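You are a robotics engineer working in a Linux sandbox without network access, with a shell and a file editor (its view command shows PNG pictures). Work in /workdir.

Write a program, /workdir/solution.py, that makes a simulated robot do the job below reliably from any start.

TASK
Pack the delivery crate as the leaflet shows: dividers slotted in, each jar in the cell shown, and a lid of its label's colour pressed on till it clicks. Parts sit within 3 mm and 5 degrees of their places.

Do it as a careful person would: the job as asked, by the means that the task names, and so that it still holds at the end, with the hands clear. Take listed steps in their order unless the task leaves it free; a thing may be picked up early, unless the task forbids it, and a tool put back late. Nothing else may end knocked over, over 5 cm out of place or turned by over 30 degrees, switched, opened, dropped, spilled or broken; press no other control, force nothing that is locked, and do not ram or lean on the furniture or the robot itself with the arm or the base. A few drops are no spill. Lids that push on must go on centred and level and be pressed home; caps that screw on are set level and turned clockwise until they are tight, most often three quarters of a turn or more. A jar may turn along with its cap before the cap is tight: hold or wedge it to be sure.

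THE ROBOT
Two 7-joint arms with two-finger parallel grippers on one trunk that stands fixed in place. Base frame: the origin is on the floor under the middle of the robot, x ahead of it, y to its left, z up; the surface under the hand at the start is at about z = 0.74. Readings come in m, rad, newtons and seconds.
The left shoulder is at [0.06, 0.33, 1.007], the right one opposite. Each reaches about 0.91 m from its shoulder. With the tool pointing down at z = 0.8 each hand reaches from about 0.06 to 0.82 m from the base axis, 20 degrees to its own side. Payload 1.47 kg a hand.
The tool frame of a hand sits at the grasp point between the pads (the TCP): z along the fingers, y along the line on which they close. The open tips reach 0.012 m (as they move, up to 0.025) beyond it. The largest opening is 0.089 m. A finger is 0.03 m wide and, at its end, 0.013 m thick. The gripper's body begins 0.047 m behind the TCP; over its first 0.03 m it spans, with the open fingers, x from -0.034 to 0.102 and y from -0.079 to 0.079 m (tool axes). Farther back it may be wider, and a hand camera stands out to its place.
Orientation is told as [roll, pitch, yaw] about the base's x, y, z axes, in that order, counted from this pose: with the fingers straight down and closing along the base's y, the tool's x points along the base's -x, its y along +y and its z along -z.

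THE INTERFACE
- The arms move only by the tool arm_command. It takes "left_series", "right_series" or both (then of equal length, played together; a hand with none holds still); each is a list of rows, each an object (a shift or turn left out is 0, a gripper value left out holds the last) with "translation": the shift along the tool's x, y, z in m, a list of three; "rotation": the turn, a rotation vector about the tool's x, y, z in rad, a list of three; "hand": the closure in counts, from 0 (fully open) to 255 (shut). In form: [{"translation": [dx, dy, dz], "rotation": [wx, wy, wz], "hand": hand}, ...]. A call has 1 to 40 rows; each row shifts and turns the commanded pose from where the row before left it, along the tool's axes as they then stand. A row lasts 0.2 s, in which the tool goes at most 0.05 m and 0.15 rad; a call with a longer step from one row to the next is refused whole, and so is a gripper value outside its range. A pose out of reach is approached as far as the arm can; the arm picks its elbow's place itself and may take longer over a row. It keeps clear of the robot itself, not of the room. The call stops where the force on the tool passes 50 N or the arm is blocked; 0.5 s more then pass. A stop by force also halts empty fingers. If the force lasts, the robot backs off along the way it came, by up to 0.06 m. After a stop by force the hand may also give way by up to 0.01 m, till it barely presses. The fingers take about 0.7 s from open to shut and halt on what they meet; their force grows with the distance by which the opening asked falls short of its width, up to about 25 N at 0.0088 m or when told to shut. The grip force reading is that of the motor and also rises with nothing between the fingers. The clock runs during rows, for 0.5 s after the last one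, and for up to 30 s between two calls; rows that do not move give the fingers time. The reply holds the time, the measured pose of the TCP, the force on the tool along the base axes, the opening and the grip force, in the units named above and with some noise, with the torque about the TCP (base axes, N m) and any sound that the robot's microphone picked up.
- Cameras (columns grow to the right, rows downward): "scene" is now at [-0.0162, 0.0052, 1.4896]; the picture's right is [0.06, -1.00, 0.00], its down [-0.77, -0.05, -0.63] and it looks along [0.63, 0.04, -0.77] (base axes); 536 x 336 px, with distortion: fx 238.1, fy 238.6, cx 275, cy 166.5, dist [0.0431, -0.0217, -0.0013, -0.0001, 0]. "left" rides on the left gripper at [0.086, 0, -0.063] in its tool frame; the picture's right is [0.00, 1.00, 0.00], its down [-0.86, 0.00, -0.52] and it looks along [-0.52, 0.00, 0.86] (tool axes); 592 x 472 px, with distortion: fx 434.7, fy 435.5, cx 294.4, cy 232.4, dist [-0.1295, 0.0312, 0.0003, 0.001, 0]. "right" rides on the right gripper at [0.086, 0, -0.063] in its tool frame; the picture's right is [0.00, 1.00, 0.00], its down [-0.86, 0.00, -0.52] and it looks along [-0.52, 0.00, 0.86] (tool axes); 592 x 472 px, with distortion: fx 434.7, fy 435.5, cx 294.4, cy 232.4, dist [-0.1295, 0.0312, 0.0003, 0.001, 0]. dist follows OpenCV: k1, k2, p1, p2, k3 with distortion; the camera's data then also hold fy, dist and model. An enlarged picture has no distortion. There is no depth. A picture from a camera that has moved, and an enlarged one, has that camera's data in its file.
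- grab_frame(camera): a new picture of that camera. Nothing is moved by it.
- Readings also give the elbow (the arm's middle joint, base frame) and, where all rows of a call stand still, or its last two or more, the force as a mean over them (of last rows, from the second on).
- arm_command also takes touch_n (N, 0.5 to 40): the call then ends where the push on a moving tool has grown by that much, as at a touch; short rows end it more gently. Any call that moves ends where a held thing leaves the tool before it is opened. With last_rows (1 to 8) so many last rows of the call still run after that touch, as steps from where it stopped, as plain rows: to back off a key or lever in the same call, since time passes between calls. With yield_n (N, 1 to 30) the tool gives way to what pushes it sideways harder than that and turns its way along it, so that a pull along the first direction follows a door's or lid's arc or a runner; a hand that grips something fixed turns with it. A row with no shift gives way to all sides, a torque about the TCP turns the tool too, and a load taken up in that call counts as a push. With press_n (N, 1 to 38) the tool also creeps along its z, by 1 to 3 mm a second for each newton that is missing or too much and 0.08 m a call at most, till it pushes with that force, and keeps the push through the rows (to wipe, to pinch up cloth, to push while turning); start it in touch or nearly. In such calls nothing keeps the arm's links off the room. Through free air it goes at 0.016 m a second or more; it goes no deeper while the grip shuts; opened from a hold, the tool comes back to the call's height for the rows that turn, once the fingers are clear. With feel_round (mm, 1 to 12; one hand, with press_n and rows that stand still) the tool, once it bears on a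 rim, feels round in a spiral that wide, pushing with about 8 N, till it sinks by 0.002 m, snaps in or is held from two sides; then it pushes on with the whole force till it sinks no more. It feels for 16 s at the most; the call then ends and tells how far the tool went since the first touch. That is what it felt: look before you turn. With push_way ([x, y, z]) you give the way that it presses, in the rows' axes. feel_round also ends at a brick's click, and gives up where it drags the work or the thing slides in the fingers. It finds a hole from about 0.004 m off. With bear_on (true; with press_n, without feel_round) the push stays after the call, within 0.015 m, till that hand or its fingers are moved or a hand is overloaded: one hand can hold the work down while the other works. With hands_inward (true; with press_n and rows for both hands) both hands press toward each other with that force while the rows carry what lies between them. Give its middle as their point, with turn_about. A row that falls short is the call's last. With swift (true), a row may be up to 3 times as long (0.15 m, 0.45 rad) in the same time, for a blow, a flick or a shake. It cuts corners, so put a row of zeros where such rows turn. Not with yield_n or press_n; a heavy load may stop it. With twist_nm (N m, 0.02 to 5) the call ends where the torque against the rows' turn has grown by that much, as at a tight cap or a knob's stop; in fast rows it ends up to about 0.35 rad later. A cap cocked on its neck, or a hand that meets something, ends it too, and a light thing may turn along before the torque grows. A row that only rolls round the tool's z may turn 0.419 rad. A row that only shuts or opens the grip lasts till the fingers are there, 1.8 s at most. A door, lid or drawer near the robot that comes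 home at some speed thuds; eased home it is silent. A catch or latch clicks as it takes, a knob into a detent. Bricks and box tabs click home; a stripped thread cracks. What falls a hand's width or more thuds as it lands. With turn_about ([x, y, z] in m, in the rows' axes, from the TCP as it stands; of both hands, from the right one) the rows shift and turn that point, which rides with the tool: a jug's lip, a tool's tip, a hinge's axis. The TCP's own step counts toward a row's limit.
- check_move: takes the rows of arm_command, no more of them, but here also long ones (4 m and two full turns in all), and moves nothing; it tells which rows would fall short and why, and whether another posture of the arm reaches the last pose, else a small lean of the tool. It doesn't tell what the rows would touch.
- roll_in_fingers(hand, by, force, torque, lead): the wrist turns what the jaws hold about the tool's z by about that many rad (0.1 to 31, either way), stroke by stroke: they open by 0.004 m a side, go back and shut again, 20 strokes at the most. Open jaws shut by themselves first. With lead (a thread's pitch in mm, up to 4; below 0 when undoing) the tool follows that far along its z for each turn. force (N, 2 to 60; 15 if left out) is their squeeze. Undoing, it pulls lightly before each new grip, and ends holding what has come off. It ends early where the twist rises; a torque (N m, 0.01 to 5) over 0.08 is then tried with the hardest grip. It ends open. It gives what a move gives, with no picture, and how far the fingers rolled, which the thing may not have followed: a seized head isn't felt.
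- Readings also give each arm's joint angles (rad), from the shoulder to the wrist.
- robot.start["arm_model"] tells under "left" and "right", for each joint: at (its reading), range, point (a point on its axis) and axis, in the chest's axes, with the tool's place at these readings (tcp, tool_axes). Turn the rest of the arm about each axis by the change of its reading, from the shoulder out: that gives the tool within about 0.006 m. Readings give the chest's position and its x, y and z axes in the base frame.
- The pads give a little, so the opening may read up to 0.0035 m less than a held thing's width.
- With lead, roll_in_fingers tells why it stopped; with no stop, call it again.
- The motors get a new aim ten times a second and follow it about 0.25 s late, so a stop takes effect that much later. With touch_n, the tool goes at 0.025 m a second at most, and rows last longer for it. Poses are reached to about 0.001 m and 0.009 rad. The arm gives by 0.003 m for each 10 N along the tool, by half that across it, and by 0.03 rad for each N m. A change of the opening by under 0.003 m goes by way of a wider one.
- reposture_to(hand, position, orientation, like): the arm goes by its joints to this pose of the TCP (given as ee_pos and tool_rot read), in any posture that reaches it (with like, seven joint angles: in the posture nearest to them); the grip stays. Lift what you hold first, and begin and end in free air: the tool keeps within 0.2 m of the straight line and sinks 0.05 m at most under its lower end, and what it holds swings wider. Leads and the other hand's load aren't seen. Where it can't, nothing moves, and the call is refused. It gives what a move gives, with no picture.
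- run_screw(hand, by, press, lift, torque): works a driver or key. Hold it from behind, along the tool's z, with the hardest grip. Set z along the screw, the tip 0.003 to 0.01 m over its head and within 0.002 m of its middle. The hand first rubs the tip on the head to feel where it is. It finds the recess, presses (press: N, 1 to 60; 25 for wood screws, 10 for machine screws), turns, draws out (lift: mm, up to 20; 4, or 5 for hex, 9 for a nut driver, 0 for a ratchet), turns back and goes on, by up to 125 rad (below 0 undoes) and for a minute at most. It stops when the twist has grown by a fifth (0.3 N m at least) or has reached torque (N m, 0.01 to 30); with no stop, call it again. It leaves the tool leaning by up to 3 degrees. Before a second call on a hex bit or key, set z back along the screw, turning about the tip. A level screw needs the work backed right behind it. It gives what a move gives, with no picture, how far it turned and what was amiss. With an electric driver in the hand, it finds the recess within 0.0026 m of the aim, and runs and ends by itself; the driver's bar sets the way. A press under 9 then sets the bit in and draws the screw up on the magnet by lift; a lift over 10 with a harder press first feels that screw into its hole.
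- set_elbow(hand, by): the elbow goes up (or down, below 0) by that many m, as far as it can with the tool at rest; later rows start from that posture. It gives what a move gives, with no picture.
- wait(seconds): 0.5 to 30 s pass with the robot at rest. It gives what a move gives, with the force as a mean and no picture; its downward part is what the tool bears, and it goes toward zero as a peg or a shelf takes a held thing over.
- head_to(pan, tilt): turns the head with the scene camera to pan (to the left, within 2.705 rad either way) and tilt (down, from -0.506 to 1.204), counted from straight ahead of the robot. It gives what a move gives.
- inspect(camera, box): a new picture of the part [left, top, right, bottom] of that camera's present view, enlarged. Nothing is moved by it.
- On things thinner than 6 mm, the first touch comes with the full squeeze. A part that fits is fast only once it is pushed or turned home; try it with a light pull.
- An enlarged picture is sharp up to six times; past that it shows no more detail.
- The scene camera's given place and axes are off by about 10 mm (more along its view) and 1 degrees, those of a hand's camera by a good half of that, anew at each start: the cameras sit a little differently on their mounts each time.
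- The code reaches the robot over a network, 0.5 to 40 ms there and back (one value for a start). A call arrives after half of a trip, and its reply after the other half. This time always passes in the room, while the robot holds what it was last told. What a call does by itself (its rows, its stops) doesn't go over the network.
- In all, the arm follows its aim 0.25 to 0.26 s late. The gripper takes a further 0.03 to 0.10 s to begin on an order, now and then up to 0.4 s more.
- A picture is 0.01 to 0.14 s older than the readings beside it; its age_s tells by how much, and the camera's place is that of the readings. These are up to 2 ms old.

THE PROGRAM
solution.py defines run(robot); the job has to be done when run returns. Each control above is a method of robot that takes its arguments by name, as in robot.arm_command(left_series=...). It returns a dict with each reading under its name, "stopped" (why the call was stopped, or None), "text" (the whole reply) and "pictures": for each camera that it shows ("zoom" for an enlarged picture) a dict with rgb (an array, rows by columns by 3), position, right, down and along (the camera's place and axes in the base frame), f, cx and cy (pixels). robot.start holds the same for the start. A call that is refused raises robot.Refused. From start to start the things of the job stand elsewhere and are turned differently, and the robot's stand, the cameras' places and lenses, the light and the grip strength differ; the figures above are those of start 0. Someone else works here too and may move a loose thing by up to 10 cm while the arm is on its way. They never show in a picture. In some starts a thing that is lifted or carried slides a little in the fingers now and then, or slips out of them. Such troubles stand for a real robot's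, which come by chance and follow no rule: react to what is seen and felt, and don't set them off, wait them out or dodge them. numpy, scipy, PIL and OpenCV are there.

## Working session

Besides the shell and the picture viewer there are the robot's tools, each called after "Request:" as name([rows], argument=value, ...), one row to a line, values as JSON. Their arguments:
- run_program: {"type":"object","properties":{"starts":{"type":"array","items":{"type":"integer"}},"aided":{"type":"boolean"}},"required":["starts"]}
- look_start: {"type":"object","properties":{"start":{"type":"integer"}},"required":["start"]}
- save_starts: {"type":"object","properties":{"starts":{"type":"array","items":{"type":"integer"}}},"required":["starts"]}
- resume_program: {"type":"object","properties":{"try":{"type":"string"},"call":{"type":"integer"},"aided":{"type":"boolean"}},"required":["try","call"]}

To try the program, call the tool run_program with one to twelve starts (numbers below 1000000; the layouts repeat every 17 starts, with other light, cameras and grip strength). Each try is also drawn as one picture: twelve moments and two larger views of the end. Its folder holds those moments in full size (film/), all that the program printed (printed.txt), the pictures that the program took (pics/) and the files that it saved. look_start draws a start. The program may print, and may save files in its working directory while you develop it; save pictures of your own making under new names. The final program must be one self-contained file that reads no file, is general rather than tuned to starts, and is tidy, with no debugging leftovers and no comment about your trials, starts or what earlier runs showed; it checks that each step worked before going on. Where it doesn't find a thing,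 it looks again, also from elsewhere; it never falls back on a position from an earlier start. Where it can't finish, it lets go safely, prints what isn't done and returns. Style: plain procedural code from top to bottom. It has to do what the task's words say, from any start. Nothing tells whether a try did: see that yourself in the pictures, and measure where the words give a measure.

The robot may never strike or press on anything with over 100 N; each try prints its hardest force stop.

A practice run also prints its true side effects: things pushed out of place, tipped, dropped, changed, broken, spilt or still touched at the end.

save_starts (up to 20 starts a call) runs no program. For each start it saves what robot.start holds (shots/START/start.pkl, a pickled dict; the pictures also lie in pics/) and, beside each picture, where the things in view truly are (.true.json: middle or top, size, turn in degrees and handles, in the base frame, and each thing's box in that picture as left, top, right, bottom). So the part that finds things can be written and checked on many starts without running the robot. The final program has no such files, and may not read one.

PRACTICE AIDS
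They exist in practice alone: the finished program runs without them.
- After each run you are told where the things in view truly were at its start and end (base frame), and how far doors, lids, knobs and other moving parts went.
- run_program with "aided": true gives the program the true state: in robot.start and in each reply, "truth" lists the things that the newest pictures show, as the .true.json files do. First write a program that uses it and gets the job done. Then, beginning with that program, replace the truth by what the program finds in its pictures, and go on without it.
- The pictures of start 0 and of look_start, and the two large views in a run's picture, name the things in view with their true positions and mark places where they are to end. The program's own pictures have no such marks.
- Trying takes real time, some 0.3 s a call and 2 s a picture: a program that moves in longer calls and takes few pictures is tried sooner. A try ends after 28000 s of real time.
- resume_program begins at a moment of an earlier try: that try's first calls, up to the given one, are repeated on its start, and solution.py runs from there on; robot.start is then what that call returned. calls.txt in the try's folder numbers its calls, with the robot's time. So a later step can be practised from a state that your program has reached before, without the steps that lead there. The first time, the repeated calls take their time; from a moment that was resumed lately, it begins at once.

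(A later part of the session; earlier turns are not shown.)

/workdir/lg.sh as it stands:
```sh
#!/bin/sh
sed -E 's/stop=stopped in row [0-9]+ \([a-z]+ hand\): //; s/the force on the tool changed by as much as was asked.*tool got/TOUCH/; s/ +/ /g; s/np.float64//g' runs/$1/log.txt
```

Request:
run_program(starts=[172,174,175,176,178,179,180,181,182,184,186,201])

```text
start 172: the program ran to its end; ended at 1459 s after 737 calls; force stops 0; side effects: none; picture: runs/020_start172/film.png
truly, at the start (base frame, m): delivery crate middle [0.509, -0.009, 0.759], turned -91.0 degrees; long divider middle [0.64, 0.012, 0.767], turned -83.0 degrees; short divider middle [0.676, 0.017, 0.767], turned -83.0 degrees; short divider middle [0.712, 0.021, 0.767], turned -83.0 degrees; short divider middle [0.747, 0.026, 0.767], turned -83.0 degrees; yellow label jar middle [0.597, 0.4, 0.783], turned 58.0 degrees; red label jar middle [0.69, 0.401, 0.783], turned 93.0 degrees; green label jar middle [0.916, 0.236, 0.779], turned 174.0 degrees; blue label jar middle [0.496, 0.219, 0.783], turned -4.0 degrees; green label jar middle [0.453, 0.478, 0.779], turned 57.0 degrees; yellow label jar middle [0.7, 0.315, 0.783], turned -65.0 degrees; blue label jar middle [0.6, 0.231, 0.783], turned -115.0 degrees; red label jar middle [0.522, 0.312, 0.783], turned 92.0 degrees; yellow jar lid middle [0.5, -0.315, 0.751], turned -90.0 degrees; red jar lid middle [0.603, -0.234, 0.751], turned -138.0 degrees; green jar lid middle [0.718, -0.512, 0.747], turned -25.0 degrees
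truly, at the end (base frame, m): delivery crate middle [0.509, -0.009, 0.759], turned -90.0 degrees; long divider middle [0.508, -0.009, 0.769], turned -91.0 degrees; short divider middle [0.51, 0.06, 0.769], turned 0.0 degrees; short divider middle [0.508, -0.01, 0.769], turned 0.0 degrees; short divider middle [0.508, -0.08, 0.769], turned 0.0 degrees; yellow label jar middle [0.545, 0.096, 0.787], turned 57.0 degrees; red label jar middle [0.473, -0.114, 0.787], turned 106.0 degrees; green label jar middle [0.475, 0.095, 0.787], turned 171.0 degrees; blue label jar middle [0.543, -0.114, 0.787], turned -5.0 degrees; green label jar middle [0.544, -0.044, 0.787], turned 56.0 degrees; yellow label jar middle [0.474, 0.026, 0.787], turned -66.0 degrees; blue label jar middle [0.474, -0.044, 0.787], turned -116.0 degrees; red label jar middle [0.544, 0.026, 0.787], turned 91.0 degrees; yellow jar lid middle [0.545, 0.096, 0.822], turned -89.0 degrees; red jar lid middle [0.544, 0.026, 0.822], turned -125.0 degrees; green jar lid middle [0.475, 0.095, 0.822], turned -26.0 degrees
The crate is packed.

start 174: the program ran to its end; ended at 1654 s after 843 calls; force stops 0; side effects: none; picture: runs/020_start174/film.png
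truly, at the start (base frame, m): delivery crate middle [0.52, -0.05, 0.759], turned -90.0 degrees; long divider middle [0.637, -0.04, 0.767], turned -89.0 degrees; short divider middle [0.673, -0.039, 0.767], turned -89.0 degrees; short divider middle [0.709, -0.039, 0.767], turned -89.0 degrees; short divider middle [0.745, -0.038, 0.767], turned -89.0 degrees; yellow label jar middle [0.715, 0.476, 0.779], turned 48.0 degrees; red label jar middle [0.493, 0.366, 0.783], turned 89.0 degrees; green label jar middle [0.716, 0.261, 0.783], turned -93.0 degrees; blue label jar middle [0.526, 0.16, 0.783], turned 148.0 degrees; green label jar middle [0.587, 0.31, 0.783], turned -162.0 degrees; yellow label jar middle [0.814, 0.094, 0.779], turned 74.0 degrees; blue label jar middle [0.611, 0.159, 0.783], turned -56.0 degrees; red label jar middle [0.5, 0.265, 0.783], turned -90.0 degrees; yellow jar lid middle [0.503, -0.352, 0.751], turned 143.0 degrees; red jar lid middle [0.761, -0.183, 0.747], turned 109.0 degrees; green jar lid middle [0.665, -0.275, 0.751], turned 40.0 degrees
truly, at the end (base frame, m): delivery crate middle [0.519, -0.05, 0.759], turned -90.0 degrees; long divider middle [0.519, -0.05, 0.769], turned -90.0 degrees; short divider middle [0.519, 0.02, 0.769], turned 0.0 degrees; short divider middle [0.519, -0.051, 0.769], turned 180.0 degrees; short divider middle [0.519, -0.12, 0.769], turned -180.0 degrees; yellow label jar middle [0.553, 0.055, 0.787], turned 52.0 degrees; red label jar middle [0.553, -0.015, 0.787], turned 90.0 degrees; green label jar middle [0.485, 0.056, 0.787], turned 177.0 degrees; blue label jar middle [0.554, -0.156, 0.787], turned 125.0 degrees; green label jar middle [0.555, -0.086, 0.787], turned -162.0 degrees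; yellow label jar middle [0.485, -0.015, 0.787], turned 78.0 degrees; blue label jar middle [0.484, -0.085, 0.787], turned -56.0 degrees; red label jar middle [0.485, -0.156, 0.787], turned -90.0 degrees; yellow jar lid middle [0.553, 0.055, 0.822], turned 158.0 degrees; red jar lid middle [0.485, -0.156, 0.822], turned 94.0 degrees; green jar lid middle [0.555, -0.086, 0.822], turned 40.0 degrees
The crate is packed.

start 175: the program ran to its end; ended at 1494 s after 554 calls; force stops 0; side effects: none; picture: runs/020_start175/film.png
truly, at the start (base frame, m): delivery crate middle [0.467, 0.04, 0.759], turned -88.0 degrees; long divider middle [0.587, 0.051, 0.767], turned -87.0 degrees; short divider middle [0.623, 0.053, 0.767], turned -87.0 degrees; short divider middle [0.659, 0.055, 0.767], turned -87.0 degrees; short divider middle [0.695, 0.057, 0.767], turned -87.0 degrees; yellow label jar middle [0.82, 0.325, 0.779], turned -124.0 degrees; red label jar middle [0.521, 0.364, 0.783], turned -99.0 degrees; green label jar middle [0.77, 0.139, 0.779], turned 91.0 degrees; blue label jar middle [0.643, 0.347, 0.783], turned 88.0 degrees; green label jar middle [0.457, 0.462, 0.783], turned -66.0 degrees; yellow label jar middle [0.593, 0.451, 0.783], turned -176.0 degrees; blue label jar middle [0.55, 0.26, 0.783], turned 74.0 degrees; red label jar middle [0.685, 0.564, 0.779], turned -26.0 degrees; yellow jar lid middle [0.429, -0.191, 0.751], turned -67.0 degrees; red jar lid middle [0.759, -0.116, 0.747], turned -30.0 degrees; green jar lid middle [0.494, -0.453, 0.747], turned -137.0 degrees
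truly, at the end (base frame, m): delivery crate middle [0.467, 0.04, 0.759], turned -88.0 degrees; long divider middle [0.468, 0.04, 0.769], turned 92.0 degrees; short divider middle [0.48, 0.111, 0.809], turned 2.0 degrees; short divider middle [0.659, 0.055, 0.767], turned -87.0 degrees; short divider middle [0.695, 0.057, 0.767], turned -87.0 degrees; yellow label jar middle [0.82, 0.325, 0.779], turned -124.0 degrees; red label jar middle [0.521, 0.364, 0.783], turned -99.0 degrees; green label jar middle [0.77, 0.139, 0.779], turned 91.0 degrees; blue label jar middle [0.643, 0.347, 0.783], turned 88.0 degrees; green label jar middle [0.457, 0.462, 0.783], turned -66.0 degrees; yellow label jar middle [0.593, 0.451, 0.783], turned -176.0 degrees; blue label jar middle [0.55, 0.26, 0.783], turned 74.0 degrees; red label jar middle [0.685, 0.564, 0.779], turned -26.0 degrees; yellow jar lid middle [0.429, -0.191, 0.751], turned -67.0 degrees; red jar lid middle [0.759, -0.116, 0.747], turned -30.0 degrees; green jar lid middle [0.494, -0.453, 0.747], turned -137.0 degrees
Stopped because the divider did not go into its slots. Not done: short divider 1, short divider 2, short divider 3, the back row's blue jar, the back row's green jar, the back row's red jar, the back row's yellow jar, the back row's yellow lid, the back row's red lid, the back row's green lid, the back row's blue lid, the front row's red jar, the front row's blue jar, the front row's yellow jar, the front row's green jar, the front row's green lid, the front row's yellow lid, the front row's blue lid, the front row's red lid, the last check.

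start 176: the program ran to its end; ended at 1300 s after 651 calls; force stops 0; side effects: none; picture: runs/020_start176/film.png
truly, at the start (base frame, m): delivery crate middle [0.52, 0.05, 0.759], turned -90.0 degrees; long divider middle [0.643, 0.057, 0.767], turned -84.0 degrees; short divider middle [0.678, 0.061, 0.767], turned -84.0 degrees; short divider middle [0.714, 0.065, 0.767], turned -84.0 degrees; short divider middle [0.75, 0.07, 0.767], turned -84.0 degrees; yellow label jar middle [0.619, 0.61, 0.779], turned 1.0 degrees; red label jar middle [0.645, 0.285, 0.783], turned 178.0 degrees; green label jar middle [0.738, 0.318, 0.783], turned -34.0 degrees; blue label jar middle [0.738, 0.45, 0.783], turned 122.0 degrees; green label jar middle [0.61, 0.541, 0.779], turned -90.0 degrees; yellow label jar middle [0.505, 0.343, 0.783], turned -151.0 degrees; blue label jar middle [0.587, 0.442, 0.783], turned 92.0 degrees; red label jar middle [0.789, 0.191, 0.779], turned -87.0 degrees; yellow jar lid middle [0.62, -0.263, 0.751], turned 160.0 degrees; red jar lid middle [0.633, -0.157, 0.751], turned 111.0 degrees; green jar lid middle [0.5, -0.239, 0.751], turned 50.0 degrees
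truly, at the end (base frame, m): delivery crate middle [0.52, 0.05, 0.759], turned -90.0 degrees; long divider middle [0.52, 0.05, 0.769], turned -90.0 degrees; short divider middle [0.52, 0.121, 0.769], turned 0.0 degrees; short divider middle [0.52, 0.05, 0.769], turned 0.0 degrees; short divider middle [0.52, -0.02, 0.769], turned 0.0 degrees; yellow label jar middle [0.486, 0.085, 0.787], turned 1.0 degrees; red label jar middle [0.555, 0.086, 0.787], turned 175.0 degrees; green label jar middle [0.485, 0.156, 0.787], turned -34.0 degrees; blue label jar middle [0.486, 0.016, 0.787], turned 33.0 degrees; green label jar middle [0.554, 0.015, 0.787], turned -89.0 degrees; yellow label jar middle [0.555, 0.155, 0.787], turned -151.0 degrees; blue label jar middle [0.555, -0.055, 0.787], turned 92.0 degrees; red label jar middle [0.486, -0.055, 0.787], turned -72.0 degrees; yellow jar lid middle [0.555, 0.155, 0.822], turned 163.0 degrees; red jar lid middle [0.555, 0.086, 0.822], turned 111.0 degrees; green jar lid middle [0.554, 0.015, 0.822], turned 50.0 degrees
The crate is packed.

start 178: the program ran to its end; ended at 1589 s after 774 calls; force stops 0; side effects: none; picture: runs/020_start178/film.png
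truly, at the start (base frame, m): delivery crate middle [0.47, 0.0, 0.759], turned -90.0 degrees; long divider middle [0.593, 0.008, 0.767], turned -87.0 degrees; short divider middle [0.629, 0.01, 0.767], turned -87.0 degrees; short divider middle [0.665, 0.012, 0.767], turned -87.0 degrees; short divider middle [0.701, 0.014, 0.767], turned -87.0 degrees; yellow label jar middle [0.756, 0.161, 0.779], turned 174.0 degrees; red label jar middle [0.598, 0.541, 0.779], turned 146.0 degrees; green label jar middle [0.528, 0.31, 0.783], turned -77.0 degrees; blue label jar middle [0.66, 0.147, 0.779], turned -84.0 degrees; green label jar middle [0.452, 0.227, 0.783], turned -24.0 degrees; yellow label jar middle [0.682, 0.309, 0.783], turned 39.0 degrees; blue label jar middle [0.55, 0.231, 0.783], turned -115.0 degrees; red label jar middle [0.423, 0.343, 0.783], turned 72.0 degrees; yellow jar lid middle [0.606, -0.512, 0.747], turned -161.0 degrees; red jar lid middle [0.626, -0.222, 0.751], turned -10.0 degrees; green jar lid middle [0.555, -0.222, 0.751], turned -93.0 degrees
truly, at the end (base frame, m): delivery crate middle [0.47, 0.0, 0.759], turned -90.0 degrees; long divider middle [0.47, -0.001, 0.769], turned -90.0 degrees; short divider middle [0.47, 0.07, 0.769], turned 0.0 degrees; short divider middle [0.469, -0.001, 0.769], turned 0.0 degrees; short divider middle [0.47, -0.071, 0.769], turned 0.0 degrees; yellow label jar middle [0.435, 0.035, 0.787], turned 150.0 degrees; red label jar middle [0.434, -0.104, 0.787], turned 153.0 degrees; green label jar middle [0.435, 0.106, 0.787], turned -101.0 degrees; blue label jar middle [0.434, -0.035, 0.787], turned -83.0 degrees; green label jar middle [0.505, -0.034, 0.787], turned -23.0 degrees; yellow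 label jar middle [0.504, 0.105, 0.787], turned 32.0 degrees; blue label jar middle [0.504, -0.106, 0.787], turned -93.0 degrees; red label jar middle [0.505, 0.036, 0.787], turned 72.0 degrees; yellow jar lid middle [0.504, 0.105, 0.822], turned -168.0 degrees; red jar lid middle [0.434, -0.104, 0.822], turned -33.0 degrees; green jar lid middle [0.435, 0.106, 0.822], turned -101.0 degrees
The crate is packed.

start 179: the program ran to its end; ended at 1612 s after 752 calls; force stops 0; side effects: none; picture: runs/020_start179/film.png
truly, at the start (base frame, m): delivery crate middle [0.518, -0.059, 0.759], turned -90.0 degrees; long divider middle [0.646, -0.05, 0.767], turned -90.0 degrees; short divider middle [0.682, -0.05, 0.767], turned -90.0 degrees; short divider middle [0.718, -0.05, 0.767], turned -90.0 degrees; short divider middle [0.754, -0.05, 0.767], turned -90.0 degrees; yellow label jar middle [0.686, 0.365, 0.783], turned -139.0 degrees; red label jar middle [0.5, 0.349, 0.783], turned -90.0 degrees; green label jar middle [0.506, 0.445, 0.779], turned -161.0 degrees; blue label jar middle [0.656, 0.278, 0.783], turned 24.0 degrees; green label jar middle [0.81, 0.206, 0.779], turned -3.0 degrees; yellow label jar middle [0.737, 0.083, 0.779], turned 134.0 degrees; blue label jar middle [0.614, 0.159, 0.783], turned -143.0 degrees; red label jar middle [0.576, 0.336, 0.783], turned 174.0 degrees; yellow jar lid middle [0.584, -0.463, 0.751], turned -17.0 degrees; red jar lid middle [0.813, -0.273, 0.747], turned 176.0 degrees; green jar lid middle [0.729, -0.199, 0.747], turned 150.0 degrees
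truly, at the end (base frame, m): delivery crate middle [0.518, -0.059, 0.759], turned -90.0 degrees; long divider middle [0.518, -0.059, 0.769], turned -90.0 degrees; short divider middle [0.517, 0.011, 0.769], turned -180.0 degrees; short divider middle [0.519, -0.059, 0.769], turned -180.0 degrees; short divider middle [0.518, -0.129, 0.769], turned -179.0 degrees; yellow label jar middle [0.553, 0.048, 0.787], turned -140.0 degrees; red label jar middle [0.553, -0.024, 0.787], turned -90.0 degrees; green label jar middle [0.554, -0.094, 0.787], turned -161.0 degrees; blue label jar middle [0.484, -0.094, 0.787], turned 32.0 degrees; green label jar middle [0.482, 0.045, 0.787], turned 50.0 degrees; yellow label jar middle [0.483, -0.025, 0.787], turned 135.0 degrees; blue label jar middle [0.554, -0.163, 0.787], turned -144.0 degrees; red label jar middle [0.484, -0.164, 0.787], turned -179.0 degrees; yellow jar lid middle [0.553, 0.048, 0.822], turned -16.0 degrees; red jar lid middle [0.484, -0.164, 0.822], turned 82.0 degrees; green jar lid middle [0.554, -0.094, 0.822], turned 142.0 degrees
The crate is packed.

start 180: the program ran to its end; ended at 1515 s after 782 calls; force stops 0; side effects: none; picture: runs/020_start180/film.png
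truly, at the start (base frame, m): delivery crate middle [0.457, -0.103, 0.759], turned -97.0 degrees; long divider middle [0.596, -0.1, 0.767], turned -90.0 degrees; short divider middle [0.632, -0.1, 0.767], turned -90.0 degrees; short divider middle [0.668, -0.1, 0.767], turned -90.0 degrees; short divider middle [0.704, -0.1, 0.767], turned -90.0 degrees; yellow label jar middle [0.441, 0.217, 0.783], turned 111.0 degrees; red label jar middle [0.473, 0.296, 0.783], turned 170.0 degrees; green label jar middle [0.527, 0.211, 0.783], turned -78.0 degrees; blue label jar middle [0.626, 0.157, 0.783], turned 140.0 degrees; green label jar middle [0.556, 0.432, 0.779], turned -99.0 degrees; yellow label jar middle [0.668, 0.281, 0.783], turned -133.0 degrees; blue label jar middle [0.541, 0.11, 0.783], turned -60.0 degrees; red label jar middle [0.422, 0.409, 0.779], turned 28.0 degrees; yellow jar lid middle [0.485, -0.47, 0.751], turned 71.0 degrees; red jar lid middle [0.666, -0.342, 0.751], turned -90.0 degrees; green jar lid middle [0.568, -0.321, 0.751], turned 50.0 degrees
truly, at the end (base frame, m): delivery crate middle [0.457, -0.103, 0.759], turned -97.0 degrees; long divider middle [0.457, -0.104, 0.769], turned -97.0 degrees; short divider middle [0.466, -0.035, 0.769], turned 173.0 degrees; short divider middle [0.457, -0.103, 0.769], turned 173.0 degrees; short divider middle [0.449, -0.174, 0.769], turned 173.0 degrees; yellow label jar middle [0.505, -0.005, 0.787], turned 103.0 degrees; red label jar middle [0.409, -0.203, 0.787], turned -176.0 degrees; green label jar middle [0.487, -0.144, 0.787], turned -86.0 degrees; blue label jar middle [0.417, -0.134, 0.787], turned 133.0 degrees; green label jar middle [0.435, 0.005, 0.787], turned -105.0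 degrees; yellow label jar middle [0.427, -0.065, 0.787], turned -140.0 degrees; blue label jar middle [0.479, -0.212, 0.787], turned -89.0 degrees; red label jar middle [0.495, -0.074, 0.787], turned 25.0 degrees; yellow jar lid middle [0.505, -0.005, 0.822], turned 79.0 degrees; red jar lid middle [0.409, -0.203, 0.822], turned -114.0 degrees; green jar lid middle [0.487, -0.144, 0.822], turned 42.0 degrees
The crate is packed.

start 181: the program ran to its end; ended at 1386 s after 681 calls; force stops 0; side effects: none; picture: runs/020_start181/film.png
truly, at the start (base frame, m): delivery crate middle [0.484, 0.035, 0.759], turned -91.0 degrees; long divider middle [0.596, 0.05, 0.767], turned -90.0 degrees; short divider middle [0.632, 0.05, 0.767], turned -90.0 degrees; short divider middle [0.668, 0.05, 0.767], turned -90.0 degrees; short divider middle [0.704, 0.05, 0.767], turned -90.0 degrees; yellow label jar middle [0.633, 0.564, 0.779], turned -29.0 degrees; red label jar middle [0.442, 0.432, 0.783], turned -124.0 degrees; green label jar middle [0.54, 0.444, 0.783], turned -170.0 degrees; blue label jar middle [0.431, 0.276, 0.783], turned -61.0 degrees; green label jar middle [0.655, 0.35, 0.783], turned 119.0 degrees; yellow label jar middle [0.448, 0.579, 0.779], turned -68.0 degrees; blue label jar middle [0.548, 0.353, 0.783], turned -147.0 degrees; red label jar middle [0.64, 0.437, 0.783], turned -79.0 degrees; yellow jar lid middle [0.442, -0.255, 0.751], turned -17.0 degrees; red jar lid middle [0.628, -0.481, 0.747], turned -110.0 degrees; green jar lid middle [0.643, -0.181, 0.751], turned -44.0 degrees
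truly, at the end (base frame, m): delivery crate middle [0.484, 0.035, 0.759], turned -91.0 degrees; long divider middle [0.485, 0.034, 0.769], turned -91.0 degrees; short divider middle [0.485, 0.105, 0.769], turned -1.0 degrees; short divider middle [0.485, 0.034, 0.769], turned -1.0 degrees; short divider middle [0.484, -0.036, 0.769], turned -1.0 degrees; yellow label jar middle [0.45, 0.07, 0.787], turned -120.0 degrees; red label jar middle [0.52, 0.069, 0.787], turned -125.0 degrees; green label jar middle [0.519, -0.001, 0.787], turned -170.0 degrees; blue label jar middle [0.518, -0.07, 0.787], turned -65.0 degrees; green label jar middle [0.451, 0.141, 0.787], turned -152.0 degrees; yellow label jar middle [0.521, 0.14, 0.787], turned -69.0 degrees; blue label jar middle [0.449, -0.001, 0.787], turned -149.0 degrees; red label jar middle [0.448, -0.07, 0.787], turned -72.0 degrees; yellow jar lid middle [0.521, 0.14, 0.822], turned -10.0 degrees; red jar lid middle [0.52, 0.069, 0.822], turned -95.0 degrees; green jar lid middle [0.519, -0.001, 0.822], turned -45.0 degrees
The crate is packed.

start 182: the program ran to its end; ended at 1384 s after 695 calls; force stops 0; side effects: none; picture: runs/020_start182/film.png
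truly, at the start (base frame, m): delivery crate middle [0.513, -0.054, 0.759], turned -91.0 degrees; long divider middle [0.644, -0.045, 0.767], turned -88.0 degrees; short divider middle [0.68, -0.044, 0.767], turned -88.0 degrees; short divider middle [0.716, -0.042, 0.767], turned -88.0 degrees; short divider middle [0.752, -0.041, 0.767], turned -88.0 degrees; yellow label jar middle [0.73, 0.453, 0.779], turned -1.0 degrees; red label jar middle [0.5, 0.327, 0.783], turned 32.0 degrees; green label jar middle [0.66, 0.175, 0.783], turned -166.0 degrees; blue label jar middle [0.488, 0.466, 0.779], turned -143.0 degrees; green label jar middle [0.741, 0.349, 0.783], turned 104.0 degrees; yellow label jar middle [0.477, 0.176, 0.783], turned 140.0 degrees; blue label jar middle [0.824, 0.14, 0.779], turned -9.0 degrees; red label jar middle [0.602, 0.272, 0.783], turned 178.0 degrees; yellow jar lid middle [0.571, -0.369, 0.751], turned 8.0 degrees; red jar lid middle [0.799, -0.192, 0.747], turned 51.0 degrees; green jar lid middle [0.472, -0.456, 0.751], turned 5.0 degrees
truly, at the end (base frame, m): delivery crate middle [0.513, -0.054, 0.759], turned -91.0 degrees; long divider middle [0.513, -0.054, 0.769], turned -91.0 degrees; short divider middle [0.514, 0.017, 0.769], turned 179.0 degrees; short divider middle [0.513, -0.054, 0.769], turned 179.0 degrees; short divider middle [0.512, -0.124, 0.769], turned 179.0 degrees; yellow label jar middle [0.478, -0.018, 0.787], turned -3.0 degrees; red label jar middle [0.549, -0.02, 0.787], turned 31.0 degrees; green label jar middle [0.548, -0.089, 0.787], turned -167.0 degrees; blue label jar middle [0.546, -0.158, 0.787], turned -145.0 degrees; green label jar middle [0.48, 0.053, 0.787], turned 102.0 degrees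; yellow label jar middle [0.55, 0.051, 0.787], turned 139.0 degrees; blue label jar middle [0.478, -0.088, 0.787], turned -10.0 degrees; red label jar middle [0.475, -0.159, 0.787], turned -175.0 degrees; yellow jar lid middle [0.478, -0.018, 0.822], turned 6.0 degrees; red jar lid middle [0.475, -0.159, 0.822], turned 50.0 degrees; green jar lid middle [0.48, 0.053, 0.822], turned 3.0 degrees
The crate is packed.

start 184: the program ran to its end; ended at 1626 s after 773 calls; force stops 0; side effects: none; picture: runs/020_start184/film.png
truly, at the start (base frame, m): delivery crate middle [0.499, 0.017, 0.759], turned 89.0 degrees; long divider middle [0.638, 0.007, 0.767], turned -85.0 degrees; short divider middle [0.673, 0.01, 0.767], turned -85.0 degrees; short divider middle [0.709, 0.013, 0.767], turned -85.0 degrees; short divider middle [0.745, 0.016, 0.767], turned -85.0 degrees; yellow label jar middle [0.593, 0.347, 0.783], turned -163.0 degrees; red label jar middle [0.5, 0.399, 0.783], turned -90.0 degrees; green label jar middle [0.681, 0.209, 0.783], turned 163.0 degrees; blue label jar middle [0.737, 0.327, 0.783], turned 128.0 degrees; green label jar middle [0.596, 0.482, 0.779], turned 152.0 degrees; yellow label jar middle [0.76, 0.138, 0.779], turned -78.0 degrees; blue label jar middle [0.591, 0.218, 0.783], turned -64.0 degrees; red label jar middle [0.479, 0.28, 0.783], turned 66.0 degrees; yellow jar lid middle [0.5, -0.315, 0.751], turned -90.0 degrees; red jar lid middle [0.7, -0.231, 0.751], turned -90.0 degrees; green jar lid middle [0.646, -0.449, 0.752], turned 0.0 degrees
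truly, at the end (base frame, m): delivery crate middle [0.499, 0.016, 0.759], turned 89.0 degrees; long divider middle [0.498, 0.016, 0.769], turned -91.0 degrees; short divider middle [0.497, -0.054, 0.769], turned -1.0 degrees; short divider middle [0.498, 0.016, 0.769], turned -1.0 degrees; short divider middle [0.5, 0.086, 0.769], turned -1.0 degrees; yellow label jar middle [0.464, -0.088, 0.787], turned -164.0 degrees; red label jar middle [0.534, 0.12, 0.787], turned -91.0 degrees; green label jar middle [0.533, -0.088, 0.787], turned 170.0 degrees; blue label jar middle [0.534, 0.051, 0.787], turned 128.0 degrees; green label jar middle [0.464, 0.052, 0.787], turned 151.0 degrees; yellow label jar middle [0.533, -0.019, 0.787], turned 4.0 degrees; blue label jar middle [0.464, 0.123, 0.787], turned -61.0 degrees; red label jar middle [0.464, -0.018, 0.787], turned 65.0 degrees; yellow jar lid middle [0.464, -0.088, 0.822], turned -76.0 degrees; red jar lid middle [0.464, -0.018, 0.822], turned -91.0 degrees; green jar lid middle [0.464, 0.052, 0.822], turned 12.0 degrees
The crate is packed.

start 186: the program ran to its end; ended at 1199 s after 615 calls; force stops 0; side effects: none; picture: runs/020_start186/film.png
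truly, at the start (base frame, m): delivery crate middle [0.453, -0.001, 0.759], turned -87.0 degrees; long divider middle [0.596, 0.0, 0.767], turned -90.0 degrees; short divider middle [0.632, 0.0, 0.767], turned -90.0 degrees; short divider middle [0.668, 0.0, 0.767], turned -90.0 degrees; short divider middle [0.704, 0.0, 0.767], turned -90.0 degrees; yellow label jar middle [0.638, 0.349, 0.783], turned 73.0 degrees; red label jar middle [0.412, 0.334, 0.783], turned -83.0 degrees; green label jar middle [0.646, 0.265, 0.783], turned -62.0 degrees; blue label jar middle [0.446, 0.255, 0.783], turned -112.0 degrees; green label jar middle [0.493, 0.362, 0.783], turned 172.0 degrees; yellow label jar middle [0.673, 0.15, 0.779], turned 140.0 degrees; blue label jar middle [0.559, 0.276, 0.783], turned -15.0 degrees; red label jar middle [0.609, 0.425, 0.783], turned -84.0 degrees; yellow jar lid middle [0.545, -0.311, 0.751], turned -93.0 degrees; red jar lid middle [0.755, -0.221, 0.747], turned -96.0 degrees; green jar lid middle [0.55, -0.231, 0.751], turned -90.0 degrees
truly, at the end (base frame, m): delivery crate middle [0.453, -0.001, 0.759], turned -87.0 degrees; long divider middle [0.453, -0.001, 0.769], turned -88.0 degrees; short divider middle [0.45, 0.069, 0.769], turned 3.0 degrees; short divider middle [0.454, -0.001, 0.769], turned 2.0 degrees; short divider middle [0.456, -0.071, 0.769], turned -178.0 degrees; yellow label jar middle [0.483, 0.106, 0.787], turned 76.0 degrees; red label jar middle [0.486, 0.035, 0.787], turned -80.0 degrees; green label jar middle [0.414, 0.104, 0.787], turned -149.0 degrees; blue label jar middle [0.492, -0.105, 0.787], turned -76.0 degrees; green label jar middle [0.489, -0.035, 0.787], turned 175.0 degrees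; yellow label jar middle [0.417, 0.033, 0.787], turned 148.0 degrees; blue label jar middle [0.419, -0.038, 0.787], turned -12.0 degrees; red label jar middle [0.422, -0.107, 0.787], turned -52.0 degrees; yellow jar lid middle [0.417, 0.033, 0.822], turned -91.0 degrees; red jar lid middle [0.422, -0.107, 0.822], turned -64.0 degrees; green jar lid middle [0.414, 0.104, 0.822], turned -103.0 degrees
The crate is packed.

start 201: the program ran to its end; ended at 1831 s after 853 calls; force stops 0; side effects: none; picture: runs/020_start201/film.png
truly, at the start (base frame, m): delivery crate middle [0.499, 0.017, 0.759], turned 89.0 degrees; long divider middle [0.638, 0.007, 0.767], turned -85.0 degrees; short divider middle [0.673, 0.01, 0.767], turned -85.0 degrees; short divider middle [0.709, 0.013, 0.767], turned -85.0 degrees; short divider middle [0.745, 0.016, 0.767], turned -85.0 degrees; yellow label jar middle [0.593, 0.347, 0.783], turned -163.0 degrees; red label jar middle [0.5, 0.399, 0.783], turned -90.0 degrees; green label jar middle [0.681, 0.209, 0.783], turned 163.0 degrees; blue label jar middle [0.737, 0.327, 0.783], turned 128.0 degrees; green label jar middle [0.596, 0.482, 0.779], turned 152.0 degrees; yellow label jar middle [0.76, 0.138, 0.779], turned -78.0 degrees; blue label jar middle [0.591, 0.218, 0.783], turned -64.0 degrees; red label jar middle [0.479, 0.28, 0.783], turned 66.0 degrees; yellow jar lid middle [0.5, -0.315, 0.751], turned -90.0 degrees; red jar lid middle [0.7, -0.231, 0.751], turned -90.0 degrees; green jar lid middle [0.646, -0.449, 0.752], turned 0.0 degrees
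truly, at the end (base frame, m): delivery crate middle [0.499, 0.017, 0.759], turned 89.0 degrees; long divider middle [0.499, 0.017, 0.769], turned -91.0 degrees; short divider middle [0.498, -0.052, 0.769], turned -1.0 degrees; short divider middle [0.499, 0.017, 0.769], turned 0.0 degrees; short divider middle [0.499, 0.087, 0.769], turned -1.0 degrees; yellow label jar middle [0.462, -0.087, 0.787], turned -161.0 degrees; red label jar middle [0.533, 0.122, 0.787], turned -97.0 degrees; green label jar middle [0.532, -0.088, 0.787], turned 163.0 degrees; blue label jar middle [0.535, 0.052, 0.787], turned -146.0 degrees; green label jar middle [0.465, 0.052, 0.787], turned 153.0 degrees; yellow label jar middle [0.533, -0.019, 0.787], turned -78.0 degrees; blue label jar middle [0.465, 0.123, 0.787], turned -69.0 degrees; red label jar middle [0.464, -0.017, 0.787], turned 65.0 degrees; yellow jar lid middle [0.462, -0.087, 0.822], turned -85.0 degrees; red jar lid middle [0.464, -0.017, 0.822], turned -89.0 degrees; green jar lid middle [0.465, 0.052, 0.822], turned 9.0 degrees
The crate is packed.
```

```bash
cd /workdir
./lg.sh 020_start175 | sed -n '/PLACED long/,$p' | grep -vE "found|tray" | cut -c1-160 | head -75
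```

```text
 645.3 #240 PLACED long divider None [-0.67 0.49 -0.59 0.12 -0.06] 1.0 0.1
 652.6 #242 short [-0.3 -1.01 2.89 -0.46 0.02 0.06] [0.051, -0.712, -0.508, 2.316, -0.332, 1.473, -1.888]
 670.2 #253 TROUBLE there is no way to grip the short divider None 
 686.5 #255 crate [ 0.35 -0.05 0.06] [0.74]
 686.5 #255 thing short divider [ 0.22 -0.24 -0.01 0. -0.04 0.01] [0.74] z 747.3
 700.1 #263 short [-3.92 -0.68 3. 0.05 -0.08 -0.09] [-0.133, -0.672, -0.391, 2.327, -0.243, 1.45, -1.986]
 707.9 #268 short [ 1.71 -1.51 -2.62 0.06 0.25 -0.45] [0.222, 0.756, -0.197, 0.738, 0.138, 1.66, -1.477]
 752.4 #280 TROUBLE there is no way to grip the short divider None 
 767.6 #283 crate [-0.07 0.01 0.01] [0.75]
 767.6 #283 rack moved? [-80.02 33.03 -0.01 0.02 0. -3. ] 0.7492459
 767.6 #283 thing short divider [ 0.04 -0.03 -0.01 0. -0.04 0.01] [0.73] z 747.3
 831.0 #298 short [-2.44 -2.28 -0.73 -0.05 0.05 -0.14] [0.237, 0.572, 0.487, 1.278, -0.407, 1.346, -1.611]
 842.6 #306 grasp short divider None left [620.6 85.17 788.91] lean 0 yaw 93 room 5.0
 868.6 #313 shut [-0.43 0.11 -0.35] stop=None F=[0.36, -0.34, -0.03] T=[-0.01, -0.02, 0.03] w=5.8 g=27 
 874.4 #316 short [-0.69 -2.01 -2.9 0. -0.06 -0.23] [0.091, 0.225, 0.471, 2.018, -0.131, 0.927, -0.911]
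 878.8 #319 moved [-0.23 7.03 -1.12 -1.57 -0.06 -0.01] [0.93] [0.58]
 878.8 #319 held [ 8.02 0.01 -3.5 0. 1.25 -0.01] [0.93]
 889.3 #324 crate [ 0.21 -0.32 -0.05] [0.92 0.71]
 892.6 #328 try 0.0 0 [ 0.09 -0.46 44.4 -0.18 0.23 0.19]
 895.8 #330 at 0.038 [-0.11 0.14 38.4 ] False -0.02 F=[0.0, -0.03, -0.24] T=[-0.01, 0.0
 899.0 #333 at 0.024 [ 0.39 0.04 38. ] True -0.01 F=[-0.05, -0.12, 0.26] T=[0.03, 0.0
 907.6 #337 moved [-0.05 0.71 17.71 3.4 0.1 -0. ] [0.97] [0.9]
 907.6 #337 held [ 1.31 0.01 17.2 0. -3.49 -0. ] [0.97]
 918.2 #340 early touch [ 464.22 107.83 803.3 0.08 0.36 -178.53]
 926.6 #344 held [ 0.09 -0.01 0.75 -0. 0.48 0. ] [1.]
 937.7 #347 early touch [ 464.98 108.41 803.73 0.03 -0.08 -178.25]
 946.1 #351 held [-0.09 0. -0.19 0. 0.12 -0. ] [1.]
 957.1 #354 early touch [ 465.29 108.4 803.47 -0.04 -0.26 -178.37]
 965.5 #358 held [ 0.24 -0.01 0.42 -0. -0.01 -0. ] [1.]
 976.4 #361 early touch [ 464.71 108.77 803.94 0.12 -0.26 -178.43]
 984.8 #365 held [-0.04 0.01 -0.36 0. 0.19 -0. ] [1.]
 995.9 #368 early touch [ 464.82 110.24 803.66 -0.03 -0.26 -178.49]
 998.0 #369 TROUBLE the divider did not go into its slots None 
1002.3 #371 short [-3.04 1.2 -0.37 -0. -0. -0.11] [-0.086, -0.143, -0.157, 2.309, -0.019, 0.951, -0.202]
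1003.8 #373 crate [-0.14 0.31 0.05] [0.75]
1008.9 #375 short [ 4.14 1.46 -0.63 0.03 0.16 0.28] [0.319, 0.241, 0.227, 2.016, -0.044, 0.88, -0.967]
1013.4 #378 held [-0.14 -0. 0.34 -0. -0.06 0. ] [0.97]
1024.3 #381 early touch [ 463.7 110.11 803.85 -0.31 0.09 -178.37]
1032.6 #385 held [ 0.2 0. -0.05 -0. -0.08 0. ] [1.]
1042.7 #388 early touch [ 463.58 109.55 803.77 -0.16 -0.09 -178.37]
1051.3 #392 held [ 0.09 -0. 0.15 -0. -0.09 -0. ] [1.]
1061.9 #395 early touch [ 464.35 108.98 804.17 -0.11 0. -178.37]
1070.5 #399 held [-0.43 0. -0.21 0. -0.01 -0. ] [1.]
1080.9 #402 early touch [ 464.62 108.91 803.91 -0.3 -0.45 -177.98]
1089.5 #406 held [ 0.31 -0. 0.02 -0. 0. 0. ] [1.]
1100.3 #409 early touch [ 465.01 109.45 804.03 -0.3 -0.27 -178.49]
1108.7 #413 held [ 0.1 0. -0.05 0. 0. -0. ] [0.94]
1120.1 #416 early touch [ 463.81 109.15 803.67 -0.3 -0.09 -178.37]
1122.2 #417 TROUBLE the divider did not go into its slots None 
1125.1 #419 crate [0. 0.03 0. ] [0.74]
1131.5 #422 held [-0.47 0. -0.13 0. 0.06 -0. ] [1.]
1143.0 #425 early touch [ 464.32 109.05 803.66 0.25 -0.44 -178.38]
1151.3 #429 held [ 0.37 -0. 0.26 -0. 0.02 -0. ] [1.]
1162.0 #432 early touch [ 464.66 110.04 803.85 0.01 0.27 -178.66]
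1170.6 #436 held [ 0.36 0. -0.21 0. -0.05 0. ] [1.]
1181.2 #439 early touch [ 465.76 110.14 803.59 0.11 -0.08 -178.37]
1189.5 #443 held [-0.35 -0. 0.19 -0. 0.05 -0. ] [1.]
1200.4 #446 early touch [ 464.11 109.6 803.78 0.19 -0.26 -178.61]
1209.0 #450 held [-0.05 0. -0.07 0. 0.05 0. ] [0.91]
1220.1 #453 early touch [ 463.64 109.75 803.79 0.53 -0.08 -178.37]
1228.5 #457 held [ 0.27 -0. 0.17 -0. -0.04 -0. ] [1.]
1239.6 #460 early touch [ 463.32 110.39 803.94 -0.32 -0.09 -178.49]
1241.9 #461 TROUBLE the divider did not go into its slots None 
1244.8 #463 crate [ 0.01 -0.01 -0. ] [0.74]
1251.3 #466 held [-0.19 0. -0.31 0. -0.09 0. ] [0.97]
1262.7 #469 early touch [ 465.5 109.4 803.79 0.15 -0.08 -178.26]
1271.2 #473 held [-0.01 -0.01 0.47 -0. 0.16 0. ] [1.]
1281.6 #476 early touch [ 463.94 109.37 804.29 0.49 0.37 -178.65]
1290.2 #480 held [ 0.14 0. -0.33 0. -0.23 -0. ] [0.94]
1300.4 #483 early touch [ 464.88 109.29 803.83 0.05 -0.26 -178.38]
1308.8 #487 held [-0.06 -0. 0.37 -0. 0.12 0. ] [1.]
1319.6 #490 early touch [ 465.01 108.7 804.29 -0.21 -0.09 -178.49]
1327.9 #494 held [-0.07 0.01 -0.63 0. -0.12 -0. ] [0.97]
1338.8 #497 early touch [ 464.07 109.88 803.46 -0.4 -0.27 -178.15]
1347.1 #501 held [-0.3 -0. 0.29 -0. 0.03 0. ] [1.]
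```

```bash
cd /workdir && for r in runs/020_*; do s=${r#runs/}; [ $s = 020_start175 ] && continue; echo "== $s"; ./lg.sh $s | grep -E "TROUBLE|SLIP|early|shove |aside|meet |CRATE NOW|rack moved|refused| pin " | grep -v "TROUBLE it slipped" | cut -c1-110; done
```

```text
== 020_start172
 652.4 #329 TROUBLE the fingers did not close on the lid None snap
1118.9 #557 aside [629.46 309.69 744. 0. 0. 0. ]
== 020_start174
 411.1 #195 TROUBLE the divider did not go into its slots None 
1299.6 #667 aside [570.57 259.58 744. 0. 0. 0. ]
== 020_start176
1098.2 #556 shove lid [ 721.98 -355.15 742.21 -0.07 -0.95 0. ] [-0.71 0.71 0. ] 0.025 right [ 756.64 -389.07 7
1192.6 #599 shove lid [ 735.69 -159.99 742.34 0.25 -0.25 0. ] [-0.71 -0.71 0. ] 0.025 right [ 770.4 -126.11 75
== 020_start178
 655.5 #329 TROUBLE the fingers did not close on the lid None snap
1087.5 #541 SLIP jar [434.08 105.33 851.88 0.25 -0.09 0.02] the held thing left the tool; the commanded pose i
1183.1 #574 meet left [520.3 32.08 950.33 84.18 -37.54 37.59] [520.01 -31.1 950.01 -84.2 -37.58 -37.56]
== 020_start179
 536.1 #260 TROUBLE the jar is not where it was None 
1095.6 #533 shove lid [ 465.78 -468.35 742.88 0.55 0.53 0. ] [0.97 0.26 0. ] 0.025 right [ 419.07 -481.18 754.
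1180.0 #569 shove lid [ 713.84 -468.59 741.9 0.47 -0.82 -0. ] [-0.5 0.87 0. ] 0.025 right [ 738.59 -510.24 757
1345.3 #648 SLIP lid [ 814.2 -271.81 855.2 -0.02 -0. -0.05] the held thing left the tool; the commanded pose i
1438.0 #678 SLIP lid [ 832.51 -268.73 855.88 0.28 -0.13 175.37] the held thing left the tool; the commanded po
== 020_start180
 362.5 #181 SLIP short divider [ 586.99 -111.8 879.97 0.14 -0.05 -108.97] the held thing left the tool; the co
== 020_start181
 395.9 #196 TROUBLE the jar is not where it was None 
1094.9 #534 shove lid [ 419.8 -352.04 743.16 0.01 0.18 0. ] [0.87 0.5 0. ] 0.025 right [ 378.07 -376.64 754.74
== 020_start182
 888.6 #455 aside [615.36 260.67 744. 0. 0. 0. ]
1075.4 #552 shove lid [ 471.35 -456.01 743.47 0.34 -0.11 0. ] [0.87 0.5 0. ] 0.025 right [ 429.57 -480.65 755.
1099.7 #562 shove lid [ 476.87 -453.1 743.41 1.55 0.33 0. ] [0.87 0.5 0. ] 0.025 right [ 435.13 -477.91 755.66
1236.2 #628 shove lid [ 479.61 -262.89 743.33 1.38 0.67 -0. ] [ 0.5 -0.87 0. ] 0.025 right [ 456.01 -220.59 75
== 020_start184
 694.2 #352 pin [ 561.55 -360.17 775.29] 51.566201561774086 18
1299.1 #616 TROUBLE the lid is not where it was None snap
1545.4 #732 shove lid [ 473.71 -400.91 742.52 0.09 0.43 0. ] [0.97 0.26 0. ] 0.025 right [ 426.98 -413.68 754.
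== 020_start186
== 020_start201
 677.3 #347 pin [ 561.81 -359.69 775.29] 51.566201561774086 18
 835.4 #385 SLIP lid [ 654.42 -454. 783.72 0.08 -0.23 0.33] the held thing left the tool; the commanded pose i
 940.8 #426 pin [ 563.53 -366.14 775.29] 51.566201561774086 18
 999.5 #439 SLIP lid [ 668.3 -495.99 798.02 5.65 8.34 73.92] the held thing left the tool; the commanded pose 
1001.2 #440 TROUBLE the left hand caught on something stopped in row 6 (right hand): the held thing left the t
1685.6 #777 shove lid [ 487.54 -422.07 741.82 0.24 0.19 0. ] [0.97 0.26 0. ] 0.025 right [ 440.81 -434.85 753.
```

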